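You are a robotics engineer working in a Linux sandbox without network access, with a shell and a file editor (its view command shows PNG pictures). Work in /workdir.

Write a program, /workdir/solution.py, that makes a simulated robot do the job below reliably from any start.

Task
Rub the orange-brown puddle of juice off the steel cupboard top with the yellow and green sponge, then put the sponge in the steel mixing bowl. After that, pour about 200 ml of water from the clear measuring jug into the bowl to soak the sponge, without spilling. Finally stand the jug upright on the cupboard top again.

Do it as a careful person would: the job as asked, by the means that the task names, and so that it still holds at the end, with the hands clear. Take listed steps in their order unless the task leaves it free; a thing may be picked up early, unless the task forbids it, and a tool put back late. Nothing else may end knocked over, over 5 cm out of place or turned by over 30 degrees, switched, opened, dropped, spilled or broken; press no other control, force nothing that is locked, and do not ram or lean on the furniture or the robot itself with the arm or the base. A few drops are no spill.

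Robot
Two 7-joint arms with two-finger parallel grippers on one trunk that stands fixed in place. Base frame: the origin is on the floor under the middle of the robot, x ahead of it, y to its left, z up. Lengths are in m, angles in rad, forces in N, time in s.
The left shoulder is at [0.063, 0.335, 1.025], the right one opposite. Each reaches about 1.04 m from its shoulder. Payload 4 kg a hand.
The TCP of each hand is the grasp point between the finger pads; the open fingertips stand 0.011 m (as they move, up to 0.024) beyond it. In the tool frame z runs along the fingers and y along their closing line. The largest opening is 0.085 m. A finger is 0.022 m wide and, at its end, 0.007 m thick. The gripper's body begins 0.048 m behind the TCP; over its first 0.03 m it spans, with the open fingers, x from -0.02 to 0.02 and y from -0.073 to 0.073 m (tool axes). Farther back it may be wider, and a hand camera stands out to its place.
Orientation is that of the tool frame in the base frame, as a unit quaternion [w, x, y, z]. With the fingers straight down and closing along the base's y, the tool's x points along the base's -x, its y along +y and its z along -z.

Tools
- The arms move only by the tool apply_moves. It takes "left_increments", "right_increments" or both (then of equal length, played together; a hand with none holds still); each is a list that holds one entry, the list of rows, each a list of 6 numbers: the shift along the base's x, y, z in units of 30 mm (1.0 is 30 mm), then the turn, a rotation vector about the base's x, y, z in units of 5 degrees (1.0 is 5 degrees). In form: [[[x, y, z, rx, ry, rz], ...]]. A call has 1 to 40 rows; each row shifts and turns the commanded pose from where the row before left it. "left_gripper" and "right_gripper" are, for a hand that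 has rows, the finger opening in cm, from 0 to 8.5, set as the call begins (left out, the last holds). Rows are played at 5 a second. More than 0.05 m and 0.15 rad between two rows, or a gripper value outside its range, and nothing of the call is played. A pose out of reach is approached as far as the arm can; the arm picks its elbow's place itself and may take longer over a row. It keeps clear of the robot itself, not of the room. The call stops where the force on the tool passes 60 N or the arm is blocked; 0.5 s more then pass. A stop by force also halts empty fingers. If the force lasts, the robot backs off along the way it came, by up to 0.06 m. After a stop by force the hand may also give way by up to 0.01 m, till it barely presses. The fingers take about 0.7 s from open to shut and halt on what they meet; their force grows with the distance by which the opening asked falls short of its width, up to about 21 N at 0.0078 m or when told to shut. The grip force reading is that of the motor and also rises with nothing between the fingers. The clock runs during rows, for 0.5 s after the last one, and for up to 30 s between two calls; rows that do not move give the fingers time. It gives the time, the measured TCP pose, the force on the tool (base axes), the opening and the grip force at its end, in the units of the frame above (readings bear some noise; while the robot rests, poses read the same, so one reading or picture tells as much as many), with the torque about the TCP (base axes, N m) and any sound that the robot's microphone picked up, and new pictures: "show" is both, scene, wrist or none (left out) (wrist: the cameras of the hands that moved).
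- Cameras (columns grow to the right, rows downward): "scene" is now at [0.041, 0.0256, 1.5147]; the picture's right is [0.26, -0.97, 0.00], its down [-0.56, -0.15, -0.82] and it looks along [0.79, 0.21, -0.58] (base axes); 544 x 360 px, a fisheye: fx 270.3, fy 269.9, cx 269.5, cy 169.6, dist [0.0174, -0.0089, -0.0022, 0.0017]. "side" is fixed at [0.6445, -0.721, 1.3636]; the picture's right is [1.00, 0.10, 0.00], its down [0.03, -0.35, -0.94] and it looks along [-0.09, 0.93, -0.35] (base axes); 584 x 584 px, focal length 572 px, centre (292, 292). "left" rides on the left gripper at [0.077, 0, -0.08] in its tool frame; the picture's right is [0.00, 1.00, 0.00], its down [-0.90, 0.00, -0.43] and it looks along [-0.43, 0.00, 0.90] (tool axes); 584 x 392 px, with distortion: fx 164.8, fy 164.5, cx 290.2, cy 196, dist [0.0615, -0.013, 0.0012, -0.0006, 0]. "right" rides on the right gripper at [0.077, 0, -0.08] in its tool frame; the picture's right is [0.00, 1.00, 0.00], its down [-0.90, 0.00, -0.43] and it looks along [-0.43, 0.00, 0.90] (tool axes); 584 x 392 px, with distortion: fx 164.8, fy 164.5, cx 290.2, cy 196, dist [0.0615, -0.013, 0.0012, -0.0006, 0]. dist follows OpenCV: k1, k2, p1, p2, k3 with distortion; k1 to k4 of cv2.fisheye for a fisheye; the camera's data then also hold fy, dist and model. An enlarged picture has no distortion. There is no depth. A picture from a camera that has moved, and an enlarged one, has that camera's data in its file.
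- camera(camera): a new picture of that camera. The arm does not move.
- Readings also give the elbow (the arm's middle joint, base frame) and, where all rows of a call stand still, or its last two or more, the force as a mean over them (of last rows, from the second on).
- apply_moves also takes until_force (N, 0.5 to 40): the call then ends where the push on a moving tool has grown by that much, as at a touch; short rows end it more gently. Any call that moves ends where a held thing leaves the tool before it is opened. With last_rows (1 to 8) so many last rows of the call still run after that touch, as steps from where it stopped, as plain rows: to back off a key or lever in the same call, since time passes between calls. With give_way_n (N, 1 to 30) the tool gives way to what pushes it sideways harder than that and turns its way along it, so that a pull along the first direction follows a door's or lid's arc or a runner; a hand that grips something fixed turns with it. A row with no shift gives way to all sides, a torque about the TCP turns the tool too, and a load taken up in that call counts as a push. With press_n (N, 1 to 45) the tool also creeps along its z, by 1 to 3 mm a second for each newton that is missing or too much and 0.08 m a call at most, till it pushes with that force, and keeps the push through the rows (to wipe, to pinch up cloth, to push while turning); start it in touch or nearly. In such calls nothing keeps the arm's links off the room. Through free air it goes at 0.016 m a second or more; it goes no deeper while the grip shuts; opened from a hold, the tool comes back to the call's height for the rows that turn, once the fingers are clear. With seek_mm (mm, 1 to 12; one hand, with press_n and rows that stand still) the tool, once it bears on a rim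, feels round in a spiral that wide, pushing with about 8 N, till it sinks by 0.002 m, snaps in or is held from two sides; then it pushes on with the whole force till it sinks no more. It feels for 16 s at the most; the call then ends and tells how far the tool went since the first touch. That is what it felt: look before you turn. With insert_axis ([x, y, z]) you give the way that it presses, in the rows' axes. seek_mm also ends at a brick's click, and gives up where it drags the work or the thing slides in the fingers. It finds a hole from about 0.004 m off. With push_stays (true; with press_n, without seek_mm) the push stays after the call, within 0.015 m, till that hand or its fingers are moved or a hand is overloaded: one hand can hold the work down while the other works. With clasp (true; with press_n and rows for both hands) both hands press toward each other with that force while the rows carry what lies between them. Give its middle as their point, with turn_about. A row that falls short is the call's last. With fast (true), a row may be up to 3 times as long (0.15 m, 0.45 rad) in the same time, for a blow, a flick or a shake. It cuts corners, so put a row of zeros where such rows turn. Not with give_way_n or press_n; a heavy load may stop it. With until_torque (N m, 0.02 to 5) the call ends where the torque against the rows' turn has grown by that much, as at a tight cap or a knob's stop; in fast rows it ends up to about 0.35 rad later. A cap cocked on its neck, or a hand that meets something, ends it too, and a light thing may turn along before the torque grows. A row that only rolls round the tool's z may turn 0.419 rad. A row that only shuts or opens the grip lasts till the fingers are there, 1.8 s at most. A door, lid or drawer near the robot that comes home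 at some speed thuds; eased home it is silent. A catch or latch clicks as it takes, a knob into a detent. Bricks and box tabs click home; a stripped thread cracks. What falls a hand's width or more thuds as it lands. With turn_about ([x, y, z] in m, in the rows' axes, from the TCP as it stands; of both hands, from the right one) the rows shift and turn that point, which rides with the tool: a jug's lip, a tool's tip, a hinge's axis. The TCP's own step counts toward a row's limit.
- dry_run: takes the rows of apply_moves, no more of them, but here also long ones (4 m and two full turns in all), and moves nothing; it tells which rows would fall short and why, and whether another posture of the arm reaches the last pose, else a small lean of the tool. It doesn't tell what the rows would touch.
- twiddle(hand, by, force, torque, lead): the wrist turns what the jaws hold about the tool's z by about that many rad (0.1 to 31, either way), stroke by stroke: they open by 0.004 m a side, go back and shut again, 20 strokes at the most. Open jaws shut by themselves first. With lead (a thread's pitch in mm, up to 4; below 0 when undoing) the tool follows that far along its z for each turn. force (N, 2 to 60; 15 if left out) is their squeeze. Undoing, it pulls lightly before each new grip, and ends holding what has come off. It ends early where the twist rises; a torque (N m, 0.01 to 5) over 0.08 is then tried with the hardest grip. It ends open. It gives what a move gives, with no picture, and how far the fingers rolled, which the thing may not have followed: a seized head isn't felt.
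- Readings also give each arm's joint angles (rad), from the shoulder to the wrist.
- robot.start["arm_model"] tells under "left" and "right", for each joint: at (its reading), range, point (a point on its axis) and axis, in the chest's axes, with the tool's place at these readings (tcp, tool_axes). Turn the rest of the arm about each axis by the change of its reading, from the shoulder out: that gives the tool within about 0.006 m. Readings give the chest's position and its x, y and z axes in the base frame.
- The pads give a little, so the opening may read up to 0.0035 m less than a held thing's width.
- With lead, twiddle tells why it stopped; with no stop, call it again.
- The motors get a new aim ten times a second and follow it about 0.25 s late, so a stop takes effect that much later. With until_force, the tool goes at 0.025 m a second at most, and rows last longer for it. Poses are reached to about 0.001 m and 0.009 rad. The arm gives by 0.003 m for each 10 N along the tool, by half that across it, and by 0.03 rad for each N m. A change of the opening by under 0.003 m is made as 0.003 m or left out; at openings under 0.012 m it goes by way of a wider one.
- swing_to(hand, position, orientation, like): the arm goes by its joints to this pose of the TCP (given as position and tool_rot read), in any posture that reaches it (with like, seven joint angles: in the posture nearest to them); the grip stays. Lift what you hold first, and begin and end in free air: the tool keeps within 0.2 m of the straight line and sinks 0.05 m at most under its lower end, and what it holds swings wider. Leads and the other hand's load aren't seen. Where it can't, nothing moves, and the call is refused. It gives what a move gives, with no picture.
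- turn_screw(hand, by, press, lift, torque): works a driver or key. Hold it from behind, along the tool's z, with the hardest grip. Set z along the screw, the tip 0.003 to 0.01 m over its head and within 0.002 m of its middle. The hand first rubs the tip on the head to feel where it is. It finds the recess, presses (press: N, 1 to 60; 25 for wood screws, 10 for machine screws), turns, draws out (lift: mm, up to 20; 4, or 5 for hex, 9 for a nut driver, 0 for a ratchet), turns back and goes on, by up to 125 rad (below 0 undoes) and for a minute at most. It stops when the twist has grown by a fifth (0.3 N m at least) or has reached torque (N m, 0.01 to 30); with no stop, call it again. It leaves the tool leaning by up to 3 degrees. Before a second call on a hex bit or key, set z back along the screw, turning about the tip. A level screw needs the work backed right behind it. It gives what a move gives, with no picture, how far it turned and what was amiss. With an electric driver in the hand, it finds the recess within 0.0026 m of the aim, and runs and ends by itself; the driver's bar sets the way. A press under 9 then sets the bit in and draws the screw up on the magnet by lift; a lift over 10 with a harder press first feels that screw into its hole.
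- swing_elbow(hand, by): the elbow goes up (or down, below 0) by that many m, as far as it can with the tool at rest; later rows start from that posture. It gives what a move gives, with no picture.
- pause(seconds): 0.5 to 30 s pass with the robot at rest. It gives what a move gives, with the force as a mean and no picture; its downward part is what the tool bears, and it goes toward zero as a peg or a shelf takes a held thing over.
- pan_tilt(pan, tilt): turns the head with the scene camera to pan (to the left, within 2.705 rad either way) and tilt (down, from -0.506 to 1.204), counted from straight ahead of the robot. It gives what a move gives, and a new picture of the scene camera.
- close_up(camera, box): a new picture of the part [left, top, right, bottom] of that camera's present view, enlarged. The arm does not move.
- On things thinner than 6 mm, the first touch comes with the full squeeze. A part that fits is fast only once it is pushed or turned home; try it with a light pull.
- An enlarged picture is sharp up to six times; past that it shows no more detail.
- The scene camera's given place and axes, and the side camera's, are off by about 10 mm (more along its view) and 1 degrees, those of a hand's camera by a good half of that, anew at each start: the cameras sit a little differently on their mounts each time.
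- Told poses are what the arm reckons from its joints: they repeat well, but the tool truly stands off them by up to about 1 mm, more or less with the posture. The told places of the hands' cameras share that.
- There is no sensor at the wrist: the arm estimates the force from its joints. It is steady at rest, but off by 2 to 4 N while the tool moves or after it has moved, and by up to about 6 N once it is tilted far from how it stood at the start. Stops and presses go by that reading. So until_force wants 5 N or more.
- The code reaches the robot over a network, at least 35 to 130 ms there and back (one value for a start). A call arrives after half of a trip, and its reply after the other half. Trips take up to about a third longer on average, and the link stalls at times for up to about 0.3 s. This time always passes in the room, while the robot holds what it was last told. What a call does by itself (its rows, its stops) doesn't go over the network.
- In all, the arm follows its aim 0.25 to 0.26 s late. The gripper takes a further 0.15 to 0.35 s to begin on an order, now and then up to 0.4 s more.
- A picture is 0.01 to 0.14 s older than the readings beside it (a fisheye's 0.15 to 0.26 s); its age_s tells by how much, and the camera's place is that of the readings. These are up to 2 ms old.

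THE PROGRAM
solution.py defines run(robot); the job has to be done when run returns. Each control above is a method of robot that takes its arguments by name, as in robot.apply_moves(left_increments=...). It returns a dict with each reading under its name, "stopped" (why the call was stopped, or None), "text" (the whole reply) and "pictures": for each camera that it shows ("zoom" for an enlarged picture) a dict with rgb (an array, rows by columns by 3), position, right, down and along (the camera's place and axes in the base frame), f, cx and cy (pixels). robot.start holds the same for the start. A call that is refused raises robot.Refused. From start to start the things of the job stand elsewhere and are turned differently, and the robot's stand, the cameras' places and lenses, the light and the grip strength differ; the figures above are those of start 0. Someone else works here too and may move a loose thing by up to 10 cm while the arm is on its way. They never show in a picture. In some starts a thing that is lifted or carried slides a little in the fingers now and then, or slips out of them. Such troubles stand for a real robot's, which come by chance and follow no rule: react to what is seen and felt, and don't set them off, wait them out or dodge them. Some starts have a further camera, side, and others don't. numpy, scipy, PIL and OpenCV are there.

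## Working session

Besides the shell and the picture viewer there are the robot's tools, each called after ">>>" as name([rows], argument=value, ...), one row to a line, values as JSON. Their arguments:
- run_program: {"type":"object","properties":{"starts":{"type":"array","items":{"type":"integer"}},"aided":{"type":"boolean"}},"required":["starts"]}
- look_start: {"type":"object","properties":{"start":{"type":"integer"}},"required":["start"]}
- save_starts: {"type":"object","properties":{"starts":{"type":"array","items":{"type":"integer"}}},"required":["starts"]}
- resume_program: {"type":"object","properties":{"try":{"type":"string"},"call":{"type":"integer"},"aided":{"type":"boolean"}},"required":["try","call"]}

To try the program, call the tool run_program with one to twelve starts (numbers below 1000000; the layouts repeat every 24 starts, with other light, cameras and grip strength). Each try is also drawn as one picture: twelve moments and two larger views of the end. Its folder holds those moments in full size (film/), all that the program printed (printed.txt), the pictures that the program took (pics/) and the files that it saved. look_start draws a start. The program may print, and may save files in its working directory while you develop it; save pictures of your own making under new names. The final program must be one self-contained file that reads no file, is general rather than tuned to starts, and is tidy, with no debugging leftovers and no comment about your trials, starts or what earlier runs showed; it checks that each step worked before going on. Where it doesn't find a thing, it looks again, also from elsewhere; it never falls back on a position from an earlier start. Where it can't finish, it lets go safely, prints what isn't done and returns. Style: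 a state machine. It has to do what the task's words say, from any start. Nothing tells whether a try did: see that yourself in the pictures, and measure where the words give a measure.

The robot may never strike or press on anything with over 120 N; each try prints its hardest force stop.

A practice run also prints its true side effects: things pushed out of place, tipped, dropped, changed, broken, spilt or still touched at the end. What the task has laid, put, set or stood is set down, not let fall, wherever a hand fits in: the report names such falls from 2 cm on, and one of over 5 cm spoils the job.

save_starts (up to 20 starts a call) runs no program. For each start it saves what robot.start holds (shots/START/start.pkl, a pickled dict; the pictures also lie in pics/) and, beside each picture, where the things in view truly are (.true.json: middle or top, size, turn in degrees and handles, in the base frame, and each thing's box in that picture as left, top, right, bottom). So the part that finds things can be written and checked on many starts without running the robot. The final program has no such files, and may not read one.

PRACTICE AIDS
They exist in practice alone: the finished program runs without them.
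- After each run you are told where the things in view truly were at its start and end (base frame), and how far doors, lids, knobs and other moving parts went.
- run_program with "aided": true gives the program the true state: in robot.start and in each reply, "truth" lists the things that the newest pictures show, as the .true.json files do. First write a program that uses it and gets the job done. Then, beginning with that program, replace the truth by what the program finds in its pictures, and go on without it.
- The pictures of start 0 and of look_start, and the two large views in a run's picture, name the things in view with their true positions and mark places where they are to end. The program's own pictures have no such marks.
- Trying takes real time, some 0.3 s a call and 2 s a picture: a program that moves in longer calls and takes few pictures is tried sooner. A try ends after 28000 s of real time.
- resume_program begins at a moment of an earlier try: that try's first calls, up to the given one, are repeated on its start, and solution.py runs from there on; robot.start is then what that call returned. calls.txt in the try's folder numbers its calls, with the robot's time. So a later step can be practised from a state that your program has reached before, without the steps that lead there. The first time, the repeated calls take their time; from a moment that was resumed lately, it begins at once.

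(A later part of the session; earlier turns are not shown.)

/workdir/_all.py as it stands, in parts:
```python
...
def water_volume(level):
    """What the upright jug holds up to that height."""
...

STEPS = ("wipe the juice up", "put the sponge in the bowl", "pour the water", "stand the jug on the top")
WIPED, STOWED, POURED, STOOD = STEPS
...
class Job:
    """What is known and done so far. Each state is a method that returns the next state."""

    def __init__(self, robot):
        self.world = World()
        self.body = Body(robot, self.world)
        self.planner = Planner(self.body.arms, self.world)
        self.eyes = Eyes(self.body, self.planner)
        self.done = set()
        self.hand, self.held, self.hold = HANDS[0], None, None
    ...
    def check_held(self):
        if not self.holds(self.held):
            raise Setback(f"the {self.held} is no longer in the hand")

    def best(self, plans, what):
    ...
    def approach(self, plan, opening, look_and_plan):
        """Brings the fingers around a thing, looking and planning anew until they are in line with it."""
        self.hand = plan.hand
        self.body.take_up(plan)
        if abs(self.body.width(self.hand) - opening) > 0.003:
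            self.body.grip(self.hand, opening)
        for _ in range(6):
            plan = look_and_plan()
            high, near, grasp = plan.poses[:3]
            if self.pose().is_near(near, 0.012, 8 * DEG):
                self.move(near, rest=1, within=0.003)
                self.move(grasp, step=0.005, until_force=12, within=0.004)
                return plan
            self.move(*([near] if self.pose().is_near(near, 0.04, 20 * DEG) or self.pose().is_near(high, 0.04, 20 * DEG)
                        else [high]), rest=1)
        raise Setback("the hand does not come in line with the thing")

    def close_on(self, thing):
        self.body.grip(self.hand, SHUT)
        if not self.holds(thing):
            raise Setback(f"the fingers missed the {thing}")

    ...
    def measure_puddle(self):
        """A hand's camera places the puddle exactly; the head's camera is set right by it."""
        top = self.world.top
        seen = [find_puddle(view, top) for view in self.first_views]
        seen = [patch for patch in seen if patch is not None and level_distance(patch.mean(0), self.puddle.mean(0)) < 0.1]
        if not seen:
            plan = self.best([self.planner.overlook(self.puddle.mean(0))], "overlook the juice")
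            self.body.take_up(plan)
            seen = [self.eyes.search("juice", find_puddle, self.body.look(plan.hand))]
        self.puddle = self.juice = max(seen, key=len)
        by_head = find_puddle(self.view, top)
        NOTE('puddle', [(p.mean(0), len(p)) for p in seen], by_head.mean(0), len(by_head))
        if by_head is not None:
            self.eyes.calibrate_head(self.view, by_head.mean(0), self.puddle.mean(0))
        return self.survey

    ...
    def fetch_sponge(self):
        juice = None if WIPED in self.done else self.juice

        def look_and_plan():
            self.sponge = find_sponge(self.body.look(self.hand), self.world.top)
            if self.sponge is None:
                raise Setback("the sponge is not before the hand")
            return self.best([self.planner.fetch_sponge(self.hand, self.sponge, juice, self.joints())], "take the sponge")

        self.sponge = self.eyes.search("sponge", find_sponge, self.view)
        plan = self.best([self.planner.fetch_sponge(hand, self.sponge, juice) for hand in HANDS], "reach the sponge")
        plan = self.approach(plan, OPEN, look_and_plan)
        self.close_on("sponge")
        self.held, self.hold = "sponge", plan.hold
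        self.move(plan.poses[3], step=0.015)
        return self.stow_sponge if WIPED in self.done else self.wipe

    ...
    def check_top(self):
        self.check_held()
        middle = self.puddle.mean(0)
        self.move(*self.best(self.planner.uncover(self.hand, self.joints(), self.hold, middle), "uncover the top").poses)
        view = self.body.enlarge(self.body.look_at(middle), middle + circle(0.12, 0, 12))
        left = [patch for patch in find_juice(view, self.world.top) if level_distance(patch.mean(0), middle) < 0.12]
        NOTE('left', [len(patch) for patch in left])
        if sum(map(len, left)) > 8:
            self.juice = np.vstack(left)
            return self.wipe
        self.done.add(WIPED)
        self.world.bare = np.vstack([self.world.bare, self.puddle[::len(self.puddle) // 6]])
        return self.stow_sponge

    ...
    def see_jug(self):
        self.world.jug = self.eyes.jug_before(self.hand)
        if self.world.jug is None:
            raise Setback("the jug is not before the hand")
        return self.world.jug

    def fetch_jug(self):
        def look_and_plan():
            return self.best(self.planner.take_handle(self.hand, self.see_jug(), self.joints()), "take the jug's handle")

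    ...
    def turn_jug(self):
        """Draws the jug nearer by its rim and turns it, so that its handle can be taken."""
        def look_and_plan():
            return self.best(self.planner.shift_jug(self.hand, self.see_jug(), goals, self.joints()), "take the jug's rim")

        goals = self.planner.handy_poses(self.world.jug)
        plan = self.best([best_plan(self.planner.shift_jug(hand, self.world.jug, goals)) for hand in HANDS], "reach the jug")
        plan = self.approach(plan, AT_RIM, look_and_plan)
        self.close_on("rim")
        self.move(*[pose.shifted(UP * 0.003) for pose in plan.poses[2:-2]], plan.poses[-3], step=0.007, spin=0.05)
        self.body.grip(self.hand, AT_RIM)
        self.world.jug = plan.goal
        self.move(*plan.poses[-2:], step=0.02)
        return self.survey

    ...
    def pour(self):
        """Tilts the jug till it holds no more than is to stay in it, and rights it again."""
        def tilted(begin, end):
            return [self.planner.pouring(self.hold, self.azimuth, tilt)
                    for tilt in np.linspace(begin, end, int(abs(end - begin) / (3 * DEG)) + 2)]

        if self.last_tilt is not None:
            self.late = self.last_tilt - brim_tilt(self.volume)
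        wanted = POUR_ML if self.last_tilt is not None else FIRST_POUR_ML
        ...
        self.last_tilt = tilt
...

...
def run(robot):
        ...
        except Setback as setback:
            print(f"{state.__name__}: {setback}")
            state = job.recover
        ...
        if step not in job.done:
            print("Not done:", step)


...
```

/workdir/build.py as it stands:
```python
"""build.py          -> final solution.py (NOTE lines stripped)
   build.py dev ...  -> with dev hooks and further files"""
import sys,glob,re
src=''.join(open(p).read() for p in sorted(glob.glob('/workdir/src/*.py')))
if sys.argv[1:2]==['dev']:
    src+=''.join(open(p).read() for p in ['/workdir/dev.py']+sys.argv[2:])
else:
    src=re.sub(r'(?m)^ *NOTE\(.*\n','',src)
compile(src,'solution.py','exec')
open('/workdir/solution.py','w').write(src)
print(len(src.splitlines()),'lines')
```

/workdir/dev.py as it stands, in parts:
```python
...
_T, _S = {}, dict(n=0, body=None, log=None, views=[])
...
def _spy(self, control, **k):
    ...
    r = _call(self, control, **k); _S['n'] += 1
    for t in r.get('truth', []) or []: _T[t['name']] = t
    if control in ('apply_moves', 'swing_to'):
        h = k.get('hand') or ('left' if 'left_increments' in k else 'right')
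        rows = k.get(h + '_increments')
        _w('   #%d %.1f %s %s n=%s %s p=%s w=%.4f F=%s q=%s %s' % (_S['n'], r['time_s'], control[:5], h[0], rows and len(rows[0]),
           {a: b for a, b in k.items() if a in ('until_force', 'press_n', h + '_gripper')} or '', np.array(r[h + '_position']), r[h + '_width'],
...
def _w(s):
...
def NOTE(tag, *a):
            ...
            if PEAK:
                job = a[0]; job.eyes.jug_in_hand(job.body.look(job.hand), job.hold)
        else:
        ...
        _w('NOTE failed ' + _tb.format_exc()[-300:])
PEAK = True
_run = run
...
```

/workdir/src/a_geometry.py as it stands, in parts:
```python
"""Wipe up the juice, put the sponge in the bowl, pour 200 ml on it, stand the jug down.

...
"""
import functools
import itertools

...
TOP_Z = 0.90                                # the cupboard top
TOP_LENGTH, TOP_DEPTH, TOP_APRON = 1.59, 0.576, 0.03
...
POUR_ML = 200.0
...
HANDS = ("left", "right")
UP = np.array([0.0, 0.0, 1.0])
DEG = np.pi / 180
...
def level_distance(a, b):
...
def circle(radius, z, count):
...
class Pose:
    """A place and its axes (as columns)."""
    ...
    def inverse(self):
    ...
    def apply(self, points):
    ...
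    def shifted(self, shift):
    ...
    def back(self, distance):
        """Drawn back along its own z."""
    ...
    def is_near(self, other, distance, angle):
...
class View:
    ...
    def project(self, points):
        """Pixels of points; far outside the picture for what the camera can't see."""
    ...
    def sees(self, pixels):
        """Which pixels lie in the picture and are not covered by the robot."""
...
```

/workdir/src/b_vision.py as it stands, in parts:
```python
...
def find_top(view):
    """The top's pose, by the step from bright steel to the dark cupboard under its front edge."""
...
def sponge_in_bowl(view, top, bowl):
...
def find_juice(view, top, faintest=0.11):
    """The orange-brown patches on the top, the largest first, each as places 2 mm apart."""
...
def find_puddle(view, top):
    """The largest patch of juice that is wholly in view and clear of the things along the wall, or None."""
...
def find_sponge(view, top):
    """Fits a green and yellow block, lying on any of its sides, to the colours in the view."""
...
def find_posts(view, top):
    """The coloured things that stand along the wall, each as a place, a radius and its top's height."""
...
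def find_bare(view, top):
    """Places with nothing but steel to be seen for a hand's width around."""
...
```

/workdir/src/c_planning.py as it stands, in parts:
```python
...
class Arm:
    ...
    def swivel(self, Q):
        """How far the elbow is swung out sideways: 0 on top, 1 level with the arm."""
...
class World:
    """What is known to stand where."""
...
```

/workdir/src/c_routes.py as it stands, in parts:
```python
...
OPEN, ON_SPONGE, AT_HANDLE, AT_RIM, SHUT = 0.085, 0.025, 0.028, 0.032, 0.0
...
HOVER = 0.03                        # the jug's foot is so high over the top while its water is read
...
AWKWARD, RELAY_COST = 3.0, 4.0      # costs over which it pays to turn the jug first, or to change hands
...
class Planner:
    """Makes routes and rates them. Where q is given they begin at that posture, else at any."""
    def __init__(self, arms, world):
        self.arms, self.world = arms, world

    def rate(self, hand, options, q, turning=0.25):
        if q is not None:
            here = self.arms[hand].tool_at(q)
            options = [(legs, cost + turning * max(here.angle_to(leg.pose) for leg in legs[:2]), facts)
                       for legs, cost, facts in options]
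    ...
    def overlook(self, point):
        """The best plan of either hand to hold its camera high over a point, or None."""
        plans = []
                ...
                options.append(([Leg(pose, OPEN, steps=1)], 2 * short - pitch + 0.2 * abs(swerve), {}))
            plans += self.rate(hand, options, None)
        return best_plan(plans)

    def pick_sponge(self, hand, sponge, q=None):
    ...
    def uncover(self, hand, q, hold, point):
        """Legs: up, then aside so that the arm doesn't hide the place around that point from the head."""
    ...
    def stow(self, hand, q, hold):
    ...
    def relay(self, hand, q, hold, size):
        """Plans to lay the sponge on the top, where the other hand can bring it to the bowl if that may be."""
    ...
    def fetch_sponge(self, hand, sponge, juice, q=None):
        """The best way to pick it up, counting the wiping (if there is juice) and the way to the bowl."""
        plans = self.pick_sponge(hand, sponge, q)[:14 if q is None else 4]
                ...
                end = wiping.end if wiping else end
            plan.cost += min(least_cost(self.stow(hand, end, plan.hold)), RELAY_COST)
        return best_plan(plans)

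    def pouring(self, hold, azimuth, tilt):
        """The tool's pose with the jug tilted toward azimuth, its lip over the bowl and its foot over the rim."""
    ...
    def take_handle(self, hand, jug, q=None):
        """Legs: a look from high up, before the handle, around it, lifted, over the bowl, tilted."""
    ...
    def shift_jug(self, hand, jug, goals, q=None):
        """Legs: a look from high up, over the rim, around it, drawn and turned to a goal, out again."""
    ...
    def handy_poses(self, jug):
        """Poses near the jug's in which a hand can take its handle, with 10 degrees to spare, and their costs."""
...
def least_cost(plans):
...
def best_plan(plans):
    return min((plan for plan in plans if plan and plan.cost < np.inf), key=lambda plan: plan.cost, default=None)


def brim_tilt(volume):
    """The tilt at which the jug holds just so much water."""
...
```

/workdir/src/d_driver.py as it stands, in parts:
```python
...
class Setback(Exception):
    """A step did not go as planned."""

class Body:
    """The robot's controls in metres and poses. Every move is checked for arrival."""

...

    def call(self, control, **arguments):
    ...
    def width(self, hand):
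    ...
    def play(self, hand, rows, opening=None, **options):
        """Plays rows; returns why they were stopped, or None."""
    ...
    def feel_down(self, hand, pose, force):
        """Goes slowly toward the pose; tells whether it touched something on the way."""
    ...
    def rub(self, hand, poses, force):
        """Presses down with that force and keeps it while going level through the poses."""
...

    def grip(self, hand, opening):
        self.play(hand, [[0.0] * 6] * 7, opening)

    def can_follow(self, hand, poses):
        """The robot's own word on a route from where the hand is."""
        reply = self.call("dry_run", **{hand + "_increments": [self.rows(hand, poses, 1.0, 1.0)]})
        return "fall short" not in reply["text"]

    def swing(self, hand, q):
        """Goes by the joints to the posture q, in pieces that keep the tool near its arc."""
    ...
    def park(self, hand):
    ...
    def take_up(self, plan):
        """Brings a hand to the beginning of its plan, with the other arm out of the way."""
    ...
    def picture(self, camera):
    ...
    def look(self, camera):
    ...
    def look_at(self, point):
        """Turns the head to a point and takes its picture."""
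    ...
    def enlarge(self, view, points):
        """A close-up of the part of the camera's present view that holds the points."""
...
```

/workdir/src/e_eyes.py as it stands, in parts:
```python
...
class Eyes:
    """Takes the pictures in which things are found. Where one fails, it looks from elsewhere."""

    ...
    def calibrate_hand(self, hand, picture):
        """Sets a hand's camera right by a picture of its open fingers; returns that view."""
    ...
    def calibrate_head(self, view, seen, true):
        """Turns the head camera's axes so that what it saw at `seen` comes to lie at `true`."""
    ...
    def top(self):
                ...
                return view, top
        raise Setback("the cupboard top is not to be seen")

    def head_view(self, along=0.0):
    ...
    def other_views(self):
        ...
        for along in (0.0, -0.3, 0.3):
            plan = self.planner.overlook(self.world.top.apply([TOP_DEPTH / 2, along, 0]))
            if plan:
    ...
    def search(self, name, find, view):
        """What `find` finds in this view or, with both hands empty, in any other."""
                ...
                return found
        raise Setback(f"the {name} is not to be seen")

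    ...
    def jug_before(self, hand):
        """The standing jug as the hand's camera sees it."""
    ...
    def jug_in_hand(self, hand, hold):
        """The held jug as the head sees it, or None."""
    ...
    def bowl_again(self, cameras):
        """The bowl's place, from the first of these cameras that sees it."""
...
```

```bash
cd /workdir && cat > src/f_states.py <<'EOF'


# ------------------------------------------------------------------ the state machine

STEPS = ("wipe the juice up", "put the sponge in the bowl", "pour the water", "stand the jug on the top")
WIPED, STOWED, POURED, STOOD = STEPS
HELD_WIDTH = {"sponge": (0.002, 0.05), "jug": (0.005, 0.018), "rim": (0.001, 0.012)}
FIRM_ON_SPONGE = 0.014              # a narrower grip has only a corner of it
STEADY = dict(step=0.018, spin=0.055)       # the pace with water in the hand
RUB_FORCE = 8.0
FIRST_POUR_ML, POUR_TOLERANCE_ML = 150.0, 12.0
MOST_VISITS, MOST_WIPES = 12, 4


class Job:
    """What is known and done so far. Each state is a method that returns the next state."""

    def __init__(self, robot):
        self.world = World()
        self.body = Body(robot, self.world)
        self.planner = Planner(self.body.arms, self.world)
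        self.eyes = Eyes(self.body, self.planner)
        self.done, self.visits, self.giving_up = set(), collections.Counter(), False
        self.hand, self.opening = HANDS[0], OPEN        # the hand at work, and how wide it lets go
        self.held, self.hold = None, None
        self.first_views = []       # what the hands' cameras saw at the start
        self.view = None            # the head's picture from the last survey
        self.puddle = None          # where the juice was at first
        self.juice = None           # what is still to be wiped
        self.sponge = None
        self.jug_home = None        # where the jug is to be stood
        self.shunned = []           # places where its water could not be read
        self.full = None            # what it held before the first pour
        self.volume = None          # what it holds now
        self.azimuth = None         # the way in which it pours
        self.last_tilt = None

    def enter(self, state):
        """Runs one state and returns the next, or None at the end."""
        NOTE('state', state.__name__, self)
        self.visits[state] += 1
        if self.visits[state] > MOST_VISITS:
            return None if self.giving_up else self.give_up
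        try:
            return state()
        except Setback as setback:
            print(f"{state.__name__}: {setback}")
            return self.give_up if isinstance(setback, Missing) and not self.giving_up else self.recover

    # ---- what the states have in common

    def joints(self):
        return self.body.joints(self.hand)

    def pose(self):
        return self.body.pose(self.hand)

    def move(self, *poses, **options):
        self.body.move(self.hand, poses, **options)

    def holds(self, thing):
        least, most = HELD_WIDTH[thing]
        return least < self.body.width(self.hand) < most

    def check_held(self):
        if not self.holds(self.held):
            raise Setback(f"the {self.held} is no longer in the hand")

    def approach(self, plan, opening, look_and_plan):
        """Brings the fingers around a thing, looking and planning anew until they are in line with it."""
        self.hand, self.opening = plan.hand, opening
        self.body.take_up(plan)
        self.body.grip(self.hand, opening)
        for _ in range(6):
            plan = look_and_plan()
            high, near, grasp = plan.poses[:3]
            if self.pose().is_near(near, 0.012, 8 * DEG):
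                self.move(near, rest=1, within=0.003)
                self.move(grasp, step=0.005, until_force=12, within=0.004)
                return plan
            on_the_way = any(self.pose().is_near(pose, 0.04, 20 * DEG) for pose in (high, near))
            self.move(near if on_the_way else high, rest=1)
        raise Setback("the hand does not come in line with the thing")

    def close_on(self, thing):
        self.body.grip(self.hand, SHUT)
        if not self.holds(thing):
            raise Setback(f"the fingers missed the {thing}")

    def set_down(self, pose):
        """Lowers the load till it touches, about at that pose of the tool, and lets go."""
        self.move(pose.shifted(UP * 0.025), **STEADY)
        self.check_held()
        for _ in range(2):
            if not self.body.feel_down(self.hand, pose.shifted(-UP * 0.006), 6) or self.pose().p[2] < pose.p[2] + 0.005:
                break
        self.body.grip(self.hand, self.opening)
        self.held = None

    def withdraw(self):
        """Takes the empty hand out from among the things."""
        here = self.pose()
        if here.p[2] < TOP_Z + 0.19:
            plan = best_plan(self.planner.withdraw(self.hand, self.joints(), self.opening))
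            free, high = plan.poses if plan else (here.back(0.07), here.back(0.07).shifted(UP * 0.12))
            self.move(free, step=0.012)
            self.move(high)

    # ---- getting to know the place

    def begin(self):
        self.first_views = [self.eyes.calibrate_hand(hand, self.body.now["pictures"][hand]) for hand in HANDS]
        return self.look_around

    def look_around(self):
        for hand in HANDS:
            self.body.park(hand)
            if self.body.camera_fix[hand] is None:
                self.eyes.calibrate_hand(hand, self.body.picture(hand))
        self.view, self.world.top = self.eyes.top()
        self.world.posts = find_posts(self.view, self.world.top)
        self.juice = self.eyes.search("juice", find_puddle, self.view)
        return self.measure_puddle

    def measure_puddle(self):
        """A hand's camera places the puddle exactly; the head's camera is set right by it."""
        top, rough = self.world.top, self.juice.mean(0)
        seen = [find_puddle(view, top) for view in self.first_views]
        seen = [patch for patch in seen if patch is not None and level_distance(patch.mean(0), rough) < 0.1]
        if not seen:
            plan = needed(self.planner.overlook(rough), "overlook the juice")
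            self.body.take_up(plan)
            seen = [self.eyes.search("juice", find_puddle, self.body.look(plan.hand))]
        self.puddle = self.juice = max(seen, key=len)
        by_head = find_puddle(self.view, top)
        NOTE('puddle', [(p.mean(0), len(p)) for p in seen], by_head.mean(0), len(by_head))
        if by_head is not None:
            self.eyes.calibrate_head(self.view, by_head.mean(0), self.puddle.mean(0))
        return self.survey

    def survey(self):
        """With both hands empty and out of the way, sees where everything stands."""
        world, view = self.world, self.eyes.head_view()
        world.top = find_top(view) or world.top
        world.posts, world.bare, self.view = find_posts(view, world.top), find_bare(view, world.top), view
        NOTE('top', world.top)
        world.jug = self.eyes.search("jug", self.eyes.find_jug, view)
        if POURED in self.done:
            self.done.add(STOOD)
            return self.finish
        world.bowl = self.eyes.search("bowl", find_bowl, view)
        if self.juice is None and STOWED not in self.done and sponge_in_bowl(view, world.top, world.bowl):
            self.done.add(STOWED)
        return self.fetch_jug if STOWED in self.done else self.fetch_sponge

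    def go_on(self):
        """Picks the next state by what the hand holds."""
        if self.held == "jug":
            return self.rest_jug
        if self.held == "sponge":
            if self.giving_up or self.body.width(self.hand) < FIRM_ON_SPONGE:
                return self.lay_sponge
            return self.stow_sponge if self.juice is None else self.wipe
        if self.giving_up:
            return self.finish
        return self.look_around if self.puddle is None else self.survey

    # ---- the sponge

    def fetch_sponge(self):
        def look_and_plan():
            self.sponge = find_sponge(self.body.look(self.hand), self.world.top)
            if self.sponge is None:
                raise Setback("the sponge is not before the hand")
            return needed(self.planner.fetch_sponge(self.hand, self.sponge, self.juice, self.joints()), "take the sponge")

        self.sponge = self.eyes.search("sponge", find_sponge, self.view)
        plans = [plan for hand in HANDS for plan in self.planner.fetch_sponge(hand, self.sponge, self.juice)]
        plan = self.approach(needed(plans, "reach the sponge"), OPEN, look_and_plan)
        self.close_on("sponge")
        self.held, self.hold = "sponge", plan.hold
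        self.move(plan.poses[3], step=0.015, rest=2)
        self.check_held()
        return self.go_on

    def wipe(self):
        plan = best_plan(self.planner.wipe(self.hand, self.joints(), self.hold, self.sponge.size[0], self.juice))
        if plan is None:
            return self.lay_sponge
        self.move(*plan.poses[:2], plan.strokes[0].shifted(UP * 0.005))
        self.check_held()
        self.body.rub(self.hand, plan.strokes, RUB_FORCE)
        self.move(plan.poses[-1], step=0.02, within=0.015)
        return self.check_top

    def check_top(self):
        self.check_held()
        middle = self.puddle.mean(0)
        self.move(*needed(self.planner.uncover(self.hand, self.joints(), self.hold, middle), "uncover the top").poses)
        view = self.body.enlarge(self.body.look_at(middle), middle + circle(0.12, 0, 12))
        left = [patch for patch in find_juice(view, self.world.top, 0.06) if level_distance(patch.mean(0), middle) < 0.1]
        NOTE('left', [len(patch) for patch in left], view.sees(view.project(self.puddle)).mean())
        if sum(map(len, left)) > 8:
            self.juice = np.vstack(left)
        elif view.sees(view.project(self.puddle)).mean() > 0.9:
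            self.done.add(WIPED)
        if WIPED in self.done or self.visits[self.check_top] >= MOST_WIPES:
            self.juice = None
            self.world.bare = np.vstack([self.world.bare, self.puddle[::len(self.puddle) // 6]])
        self.check_held()
        return self.go_on

    def stow_sponge(self):
        plan = best_plan(self.planner.stow(self.hand, self.joints(), self.hold))
        if plan is None or (plan.cost > RELAY_COST and not self.visits[self.lay_sponge]):
            return self.lay_sponge
        self.move(*plan.poses[:2], rest=1)
        self.check_held()
        thought, self.world.bowl = self.world.bowl, self.eyes.bowl_again([self.hand, "scene"])
        if level_distance(thought, self.world.bowl) > 0.025:
            return self.go_on
        plan = needed(self.planner.stow(self.hand, self.joints(), self.hold), "put the sponge in the bowl")
        self.move(plan.poses[1])
        self.set_down(plan.poses[2])
        self.move(plan.poses[4], step=0.025, rest=1)
        if sponge_in_bowl(self.body.look(self.hand), self.world.top, self.world.bowl):
            self.done.add(STOWED)
        return self.go_on

    def lay_sponge(self):
        """Lays the sponge on the top, to be taken anew by the hand that suits best."""
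        plan = needed(self.planner.relay(self.hand, self.joints(), self.hold, self.sponge.size), "lay the sponge down")
        self.move(*plan.poses[:2])
        self.set_down(plan.poses[2])
        self.move(plan.poses[4])
        return self.go_on

    # ---- the jug

    def see_jug(self):
        jug = self.eyes.jug_before(self.hand)
        if jug is None:
            raise Setback("the jug is not before the hand")
        self.world.jug = jug
        return jug

    def fetch_jug(self):
        def look_and_plan():
            return needed(self.planner.take_handle(self.hand, self.see_jug(), self.joints()), "take the jug's handle")

        plan = best_plan([plan for hand in HANDS for plan in self.planner.take_handle(hand, self.world.jug)])
        if plan is None or (plan.cost > AWKWARD and not self.visits[self.turn_jug]):
            return self.turn_jug
        plan = self.approach(plan, AT_HANDLE, look_and_plan)
        self.close_on("jug")
        self.held, self.hold, self.jug_home = "jug", plan.hold, self.world.jug
        self.move(self.pose().shifted(UP * HOVER), step=0.006)
        return self.rest_jug

    def turn_jug(self):
        """Draws the jug nearer by its rim and turns it, so that its handle can be taken."""
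        def look_and_plan():
            return needed(self.planner.shift_jug(self.hand, self.see_jug(), goals, self.joints()), "take the jug's rim")

        goals = self.planner.handy_poses(self.world.jug)
        plans = [plan for hand in HANDS for plan in self.planner.shift_jug(hand, self.world.jug, goals)]
        plan = self.approach(needed(plans, "reach the jug"), AT_RIM, look_and_plan)
        self.close_on("rim")
        self.move(*[pose.shifted(UP * 0.003) for pose in plan.poses[2:-2]], plan.poses[-3], step=0.007, spin=0.05)
        self.body.grip(self.hand, AT_RIM)
        self.world.jug = plan.goal
        self.move(*plan.poses[-2:], step=0.02)
        return self.go_on

    def rest_jug(self):
        """Holds the jug just over a free place, where the head can read it and it can be stood down."""
        self.check_held()
        plans = self.planner.rest_jug(self.hand, self.joints(), self.hold, self.jug_home, self.shunned)[:6]
        for plan in plans:
            plan.cost += min(least_cost(self.planner.pour(self.hand, plan.end, self.hold)), 10)
        plan = needed(plans, "bring the jug to a free place")
        self.jug_home = plan.goal
        self.move(*plan.poses[:2], plan.poses[2].shifted(UP * HOVER), rest=8, **STEADY)
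        return self.stand_jug if self.giving_up else self.read_jug

    def read_jug(self):
        """Sees how the jug sits in the hand and how much water has left it."""
        self.check_held()
        jug = self.eyes.jug_in_hand(self.hand, self.hold)
        if jug is None:
            self.shunned.append(self.jug_home.p)
            raise Setback("the jug's water is not to be seen here")
        self.hold, self.volume = Pose(self.hold.p, jug.pose.R.T @ self.pose().R), water_volume(jug.level)
        NOTE('gauge', self.volume, jug.water_fit, self.hold)
        if self.last_tilt is None:
            self.full = self.volume
        if self.full - self.volume < POUR_ML - POUR_TOLERANCE_ML:
            return self.carry_jug
        self.done.add(POURED)
        return self.stand_jug

    def carry_jug(self):
        plan = best_plan(self.planner.pour(self.hand, self.joints(), self.hold))
        if plan is None:
            return self.change_grip
        self.azimuth = plan.azimuth
        self.move(*plan.poses[:2], **STEADY)
        self.check_held()
        thought, self.world.bowl = self.world.bowl, self.eyes.bowl_again(["scene", self.hand])
        return self.carry_jug if level_distance(thought, self.world.bowl) > 0.025 else self.pour

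    def pour(self):
        """Tilts the jug till it holds no more than is to stay in it, and rights it again.

        The first pour stays well short. What it leaves tells how the tilt has to be corrected.
        """
        def tilt_to(end, **options):
            begin = (self.pose() * self.hold.inverse()).tilt
            self.move(*[self.planner.pouring(self.hold, self.azimuth, tilt)
                        for tilt in np.linspace(begin, end, int(abs(end - begin) / (3 * DEG)) + 2)], **options)

        late = 0.0 if self.last_tilt is None else max(self.last_tilt - brim_tilt(self.volume), -6 * DEG)
        wanted = POUR_ML if self.full - self.volume > 30 else FIRST_POUR_ML
        NOTE('pour', self.full, self.volume, late / DEG, (brim_tilt(self.full - wanted) + late) / DEG)
        try:
            tilt_to(brim_tilt(self.volume) + late - 5 * DEG, **STEADY)
            tilt_to(brim_tilt(self.full - wanted) + late, spin=0.015, rest=18)
        finally:
            self.last_tilt = (self.pose() * self.hold.inverse()).tilt
            NOTE('peak', self)
            tilt_to(0.0, **STEADY)
        return self.rest_jug

    def change_grip(self):
        """This grip can't pour into the bowl as it stands: stands the jug down, to be taken anew."""
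        self.rest_jug()
        return self.stand_jug

    def stand_jug(self):
        self.set_down(self.jug_home * self.hold)
        self.world.jug = self.jug_home
        self.withdraw()
        return self.go_on

    # ---- setbacks and the end

    def recover(self):
        """Keeps what is still held; else frees the hand. From now on other routes get their chance."""
        self.planner.whim += 0.3
        if not (self.held and self.holds(self.held)):
            self.held = None
            self.body.grip(self.hand, self.opening)
            self.withdraw()
        self.body.raise_elbow(self.hand)
        return self.go_on

    def give_up(self):
        self.giving_up = True
        self.visits.clear()
        return self.recover

    def finish(self):
        for hand in HANDS:
            self.body.park(hand)
        return None


def needed(plans, purpose):
    """The best of the plans; there has to be one."""
    if not plans:
        raise Setback(f"no way to {purpose}")
    return best_plan(plans)


def run(robot):
    job = Job(robot)
    state = job.begin
    while state is not None:
        state = job.enter(state)
    if POURED in job.done:
        print(f"Poured about {job.full - job.volume:.0f} ml.")
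    for step in STEPS:
        if step not in job.done:
            print("Not done:", step)
EOF
python - <<'EOF'
p='/workdir/src/c_routes.py'; s=open(p).read()
s=s.replace('''        """The best plan of either hand to hold its camera high over a point, or None."""''','''        """Plans of either hand to hold its camera high over a point."""''')
s=s.replace('''            plans += self.rate(hand, options, None)
        return best_plan(plans)
''','''            plans += self.rate(hand, options, None)
        return plans
''')
s=s.replace('''        """The best way to pick it up, counting''','''        """Plans to pick it up, counting''')
s=s.replace('''            plan.cost += min(least_cost(self.stow(hand, end, plan.hold)), RELAY_COST)
        return best_plan(plans)
''','''            plan.cost += min(least_cost(self.stow(hand, end, plan.hold)), RELAY_COST)
        return plans
''')
s=s.replace('''        self.arms, self.world = arms, world

    def rate(self, hand, options, q, turning=0.25):
''','''        self.arms, self.world = arms, world
        self.whim, self.dice = 0.0, np.random.default_rng(0)       # how much chance adds to the costs

    def rate(self, hand, options, q, turning=0.25):
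        options = [(legs, cost + self.whim * self.dice.random(), facts) for legs, cost, facts in options]
''')
s=s.replace('''    return min((plan for plan in plans if plan and plan.cost < np.inf), key=lambda plan: plan.cost, default=None)''','''    return min(plans, key=lambda plan: plan.cost, default=None)''')
open(p,'w').write(s)
p='/workdir/src/e_eyes.py'; s=open(p).read()
s=s.replace("plan = self.planner.overlook(self.world.top.apply([TOP_DEPTH / 2, along, 0]))","plan = best_plan(self.planner.overlook(self.world.top.apply([TOP_DEPTH / 2, along, 0])))")
s=s.replace('raise Setback(f"the {name} is not to be seen")','raise Missing(f"the {name} is not to be seen")')
s=s.replace('raise Setback("the cupboard top is not to be seen")','raise Missing("the cupboard top is not to be seen")')
open(p,'w').write(s)
p='/workdir/src/d_driver.py'; s=open(p).read()
s=s.replace('''class Body:''','''class Missing(Setback):
    """A thing was not found from anywhere."""


class Body:''')
old=s[s.index('    def grip(self'):s.index('    def swing(self')]
new='''    def grip(self, hand, opening):
        if abs(self.width(hand) - opening) > 0.003:
            self.play(hand, [[0.0] * 6] * 7, opening)

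    def raise_elbow(self, hand):
        if self.arms[hand].swivel(self.joints(hand)[None])[0] > 0.6:
            self.call("swing_elbow", hand=hand, by=0.1)

'''
s=s.replace(old,new); open(p,'w').write(s)
p='/workdir/src/a_geometry.py'; s=open(p).read()
s=s.replace('import functools\n','import collections\nimport functools\n'); open(p,'w').write(s)
p='/workdir/dev.py'; s=open(p).read()
s=s.replace('''                job = a[0]; job.eyes.jug_in_hand(job.body.look(job.hand), job.hold)''','''                job = a[0]; job.body.picture(job.hand); _w('peak told %.1f true %s' % (job.last_tilt / DEG, _T['measuring jug']['tilt']))''')
s=s.replace('PEAK = True','PEAK = False')
# truth changes
s=s.replace('''    for t in r.get('truth', []) or []: _T[t['name']] = t
    if control''','''    for t in r.get('truth', []) or []:
        old = _T.get(t['name']); _T[t['name']] = t
        if old and 'centre' in t and np.linalg.norm(np.subtract(t['centre'], old['centre'])) > 0.012:
            _w('   truth: %s %s -> %s yaw %s' % (t['name'], old['centre'], t['centre'], t.get('yaw')))
    if control''')
open(p,'w').write(s)
EOF
python build.py dev
```

```text
1801 lines
```

>>> run_program(starts=[1,3,9,22], aided=true)

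```text
start 1: the program ran to its end; ended at 369 s after 168 calls; force stops 0; side effects: none; picture: runs/019_start1/film.png
truly, at the start (base frame, m): sponge middle [0.7, -0.267, 0.916]; bowl top [0.643, 0.258, 0.904], turned -84.0 degrees; measuring jug middle [0.941, 0.119, 0.972], turned 154.0 degrees; steel mixing bowl middle [0.643, 0.258, 0.962], turned -84.0 degrees; steel cupboard top top [0.742, -0.05, 0.9], turned -90.0 degrees
truly, at the end (base frame, m): sponge middle [0.64, 0.256, 0.92]; measuring jug middle [0.941, 0.119, 0.972], turned 154.0 degrees; steel mixing bowl middle [0.643, 0.258, 0.962], turned -84.0 degrees; steel cupboard top top [0.742, -0.05, 0.9], turned -90.0 degrees
truly, parts that move: spray bottle trigger turns from 0 (shut) to 20 (open) degrees: -0 at the start, -0 to -0 on the way, -0 at the end; left steel cupboard sliding door slides from 0 (shut) to 640 (open) mm: 0 at the start, 0 to 0 on the way, 0 at the end
turn_jug: the jug is not before the hand
turn_jug: no way to reach the jug
turn_jug: the jug is not before the hand
turn_jug: the jug is not before the hand
turn_jug: the jug is not before the hand
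turn_jug: the jug is not before the hand
turn_jug: the jug is not before the hand
Not done: pour the water
Not done: stand the jug on the top

start 3: the program ran to its end; ended at 452 s after 153 calls; force stops 0; side effects: none; picture: runs/019_start3/film.png
truly, at the start (base frame, m): sponge middle [0.554, -0.475, 0.916]; bowl top [0.559, 0.208, 0.904], turned -11.0 degrees; measuring jug middle [0.964, -0.159, 0.972], turned 27.0 degrees; steel mixing bowl middle [0.559, 0.208, 0.962], turned -11.0 degrees; steel cupboard top top [0.742, -0.1, 0.9], turned -90.0 degrees
truly, at the end (base frame, m): sponge middle [0.562, 0.216, 0.921]; bowl top [0.559, 0.208, 0.904], turned -11.0 degrees; measuring jug middle [0.594, -0.06, 0.972], turned -174.0 degrees; steel mixing bowl middle [0.559, 0.208, 0.962], turned -11.0 degrees; steel cupboard top top [0.742, -0.1, 0.9], turned -90.0 degrees
truly, parts that move: spray bottle trigger turns from 0 (shut) to 20 (open) degrees: -0 at the start, -0 to -0 on the way, -0 at the end; right steel cupboard sliding door slides from 0 (shut) to 640 (open) mm: 0 at the start, 0 to 0 on the way, 0 at the end; left steel cupboard sliding door slides from 0 (shut) to 640 (open) mm: 0 at the start, 0 to 0 on the way, 0 at the end
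carry_jug: the bowl is not to be seen
carry_jug: the bowl is not to be seen
carry_jug: the bowl is not to be seen
carry_jug: the bowl is not to be seen
carry_jug: the bowl is not to be seen
carry_jug: the bowl is not to be seen
carry_jug: the bowl is not to be seen
carry_jug: the bowl is not to be seen
carry_jug: the bowl is not to be seen
Not done: pour the water
Not done: stand the jug on the top

start 9: the program ran to its end; ended at 224 s after 80 calls; force stops 0; side effects: none; picture: runs/019_start9/film.png
truly, at the start (base frame, m): sponge middle [0.823, 0.358, 0.916]; bowl top [0.243, 0.677, 0.904], turned 30.0 degrees; measuring jug middle [0.829, 0.598, 0.972], turned 99.0 degrees; steel mixing bowl middle [0.243, 0.677, 0.962], turned 30.0 degrees; steel cupboard top top [0.631, 0.489, 0.9], turned -45.0 degrees
truly, at the end (base frame, m): sponge middle [0.25, 0.688, 0.921]; measuring jug middle [0.738, 0.62, 0.972], turned 80.0 degrees; steel mixing bowl middle [0.243, 0.677, 0.962], turned 30.0 degrees; steel cupboard top top [0.631, 0.489, 0.9], turned -45.0 degrees; lid middle [0.411, 0.906, 1.006], turned -45.0 degrees; soda crystals tub middle [0.411, 0.906, 0.954], turned -45.0 degrees
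truly, parts that move: left steel cupboard sliding door slides from 0 (shut) to 640 (open) mm: 0 at the start, 0 to 0 on the way, 0 at the end
survey: no clear way for the left arm
survey: no clear way for the left arm
survey: no clear way for the left arm
survey: no clear way for the left arm
survey: no clear way for the left arm
survey: no clear way for the left arm
survey: no clear way for the left arm
survey: no clear way for the left arm
survey: no clear way for the left arm
finish: no clear way for the left arm
finish: no clear way for the left arm
finish: no clear way for the left arm
finish: no clear way for the left arm
finish: no clear way for the left arm
finish: no clear way for the left arm
finish: no clear way for the left arm
finish: no clear way for the left arm
finish: no clear way for the left arm
finish: no clear way for the left arm
finish: no clear way for the left arm
finish: no clear way for the left arm
Poured about 223 ml.
Not done: stand the jug on the top

start 22: the program ran to its end; ended at 270 s after 93 calls; force stops 0; side effects: none; picture: runs/019_start22/film.png
truly, at the start (base frame, m): sponge middle [0.698, 0.014, 0.916]; bowl top [0.586, 0.311, 0.904], turned 18.0 degrees; measuring jug middle [0.872, -0.065, 0.972], turned 57.0 degrees; steel mixing bowl middle [0.586, 0.311, 0.962], turned 18.0 degrees; steel cupboard top top [0.742, -0.05, 0.9], turned -90.0 degrees
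truly, at the end (base frame, m): sponge middle [0.596, 0.311, 0.922]; bowl top [0.586, 0.311, 0.904], turned 18.0 degrees; measuring jug middle [0.797, -0.125, 0.972], turned 40.0 degrees; steel mixing bowl middle [0.586, 0.311, 0.962], turned 18.0 degrees; steel cupboard top top [0.742, -0.05, 0.9], turned -90.0 degrees
truly, parts that move: left steel cupboard sliding door slides from 0 (shut) to 640 (open) mm: 0 at the start, 0 to 0 on the way, 0 at the end
fetch_jug: the left hand fell short
rest_jug: the left hand was stopped (stopped in row 12 (left hand): the arm was blocked; the commanded pose is now the measured one)
rest_jug: the left hand fell short
rest_jug: the left hand was stopped (stopped in row 14 (left hand): the arm was blocked; the commanded pose is now the measured one)
rest_jug: the left hand fell short
rest_jug: the left hand was stopped (stopped in row 14 (left hand): the arm was blocked; the commanded pose is now the measured one)
Poured about 227 ml.
```

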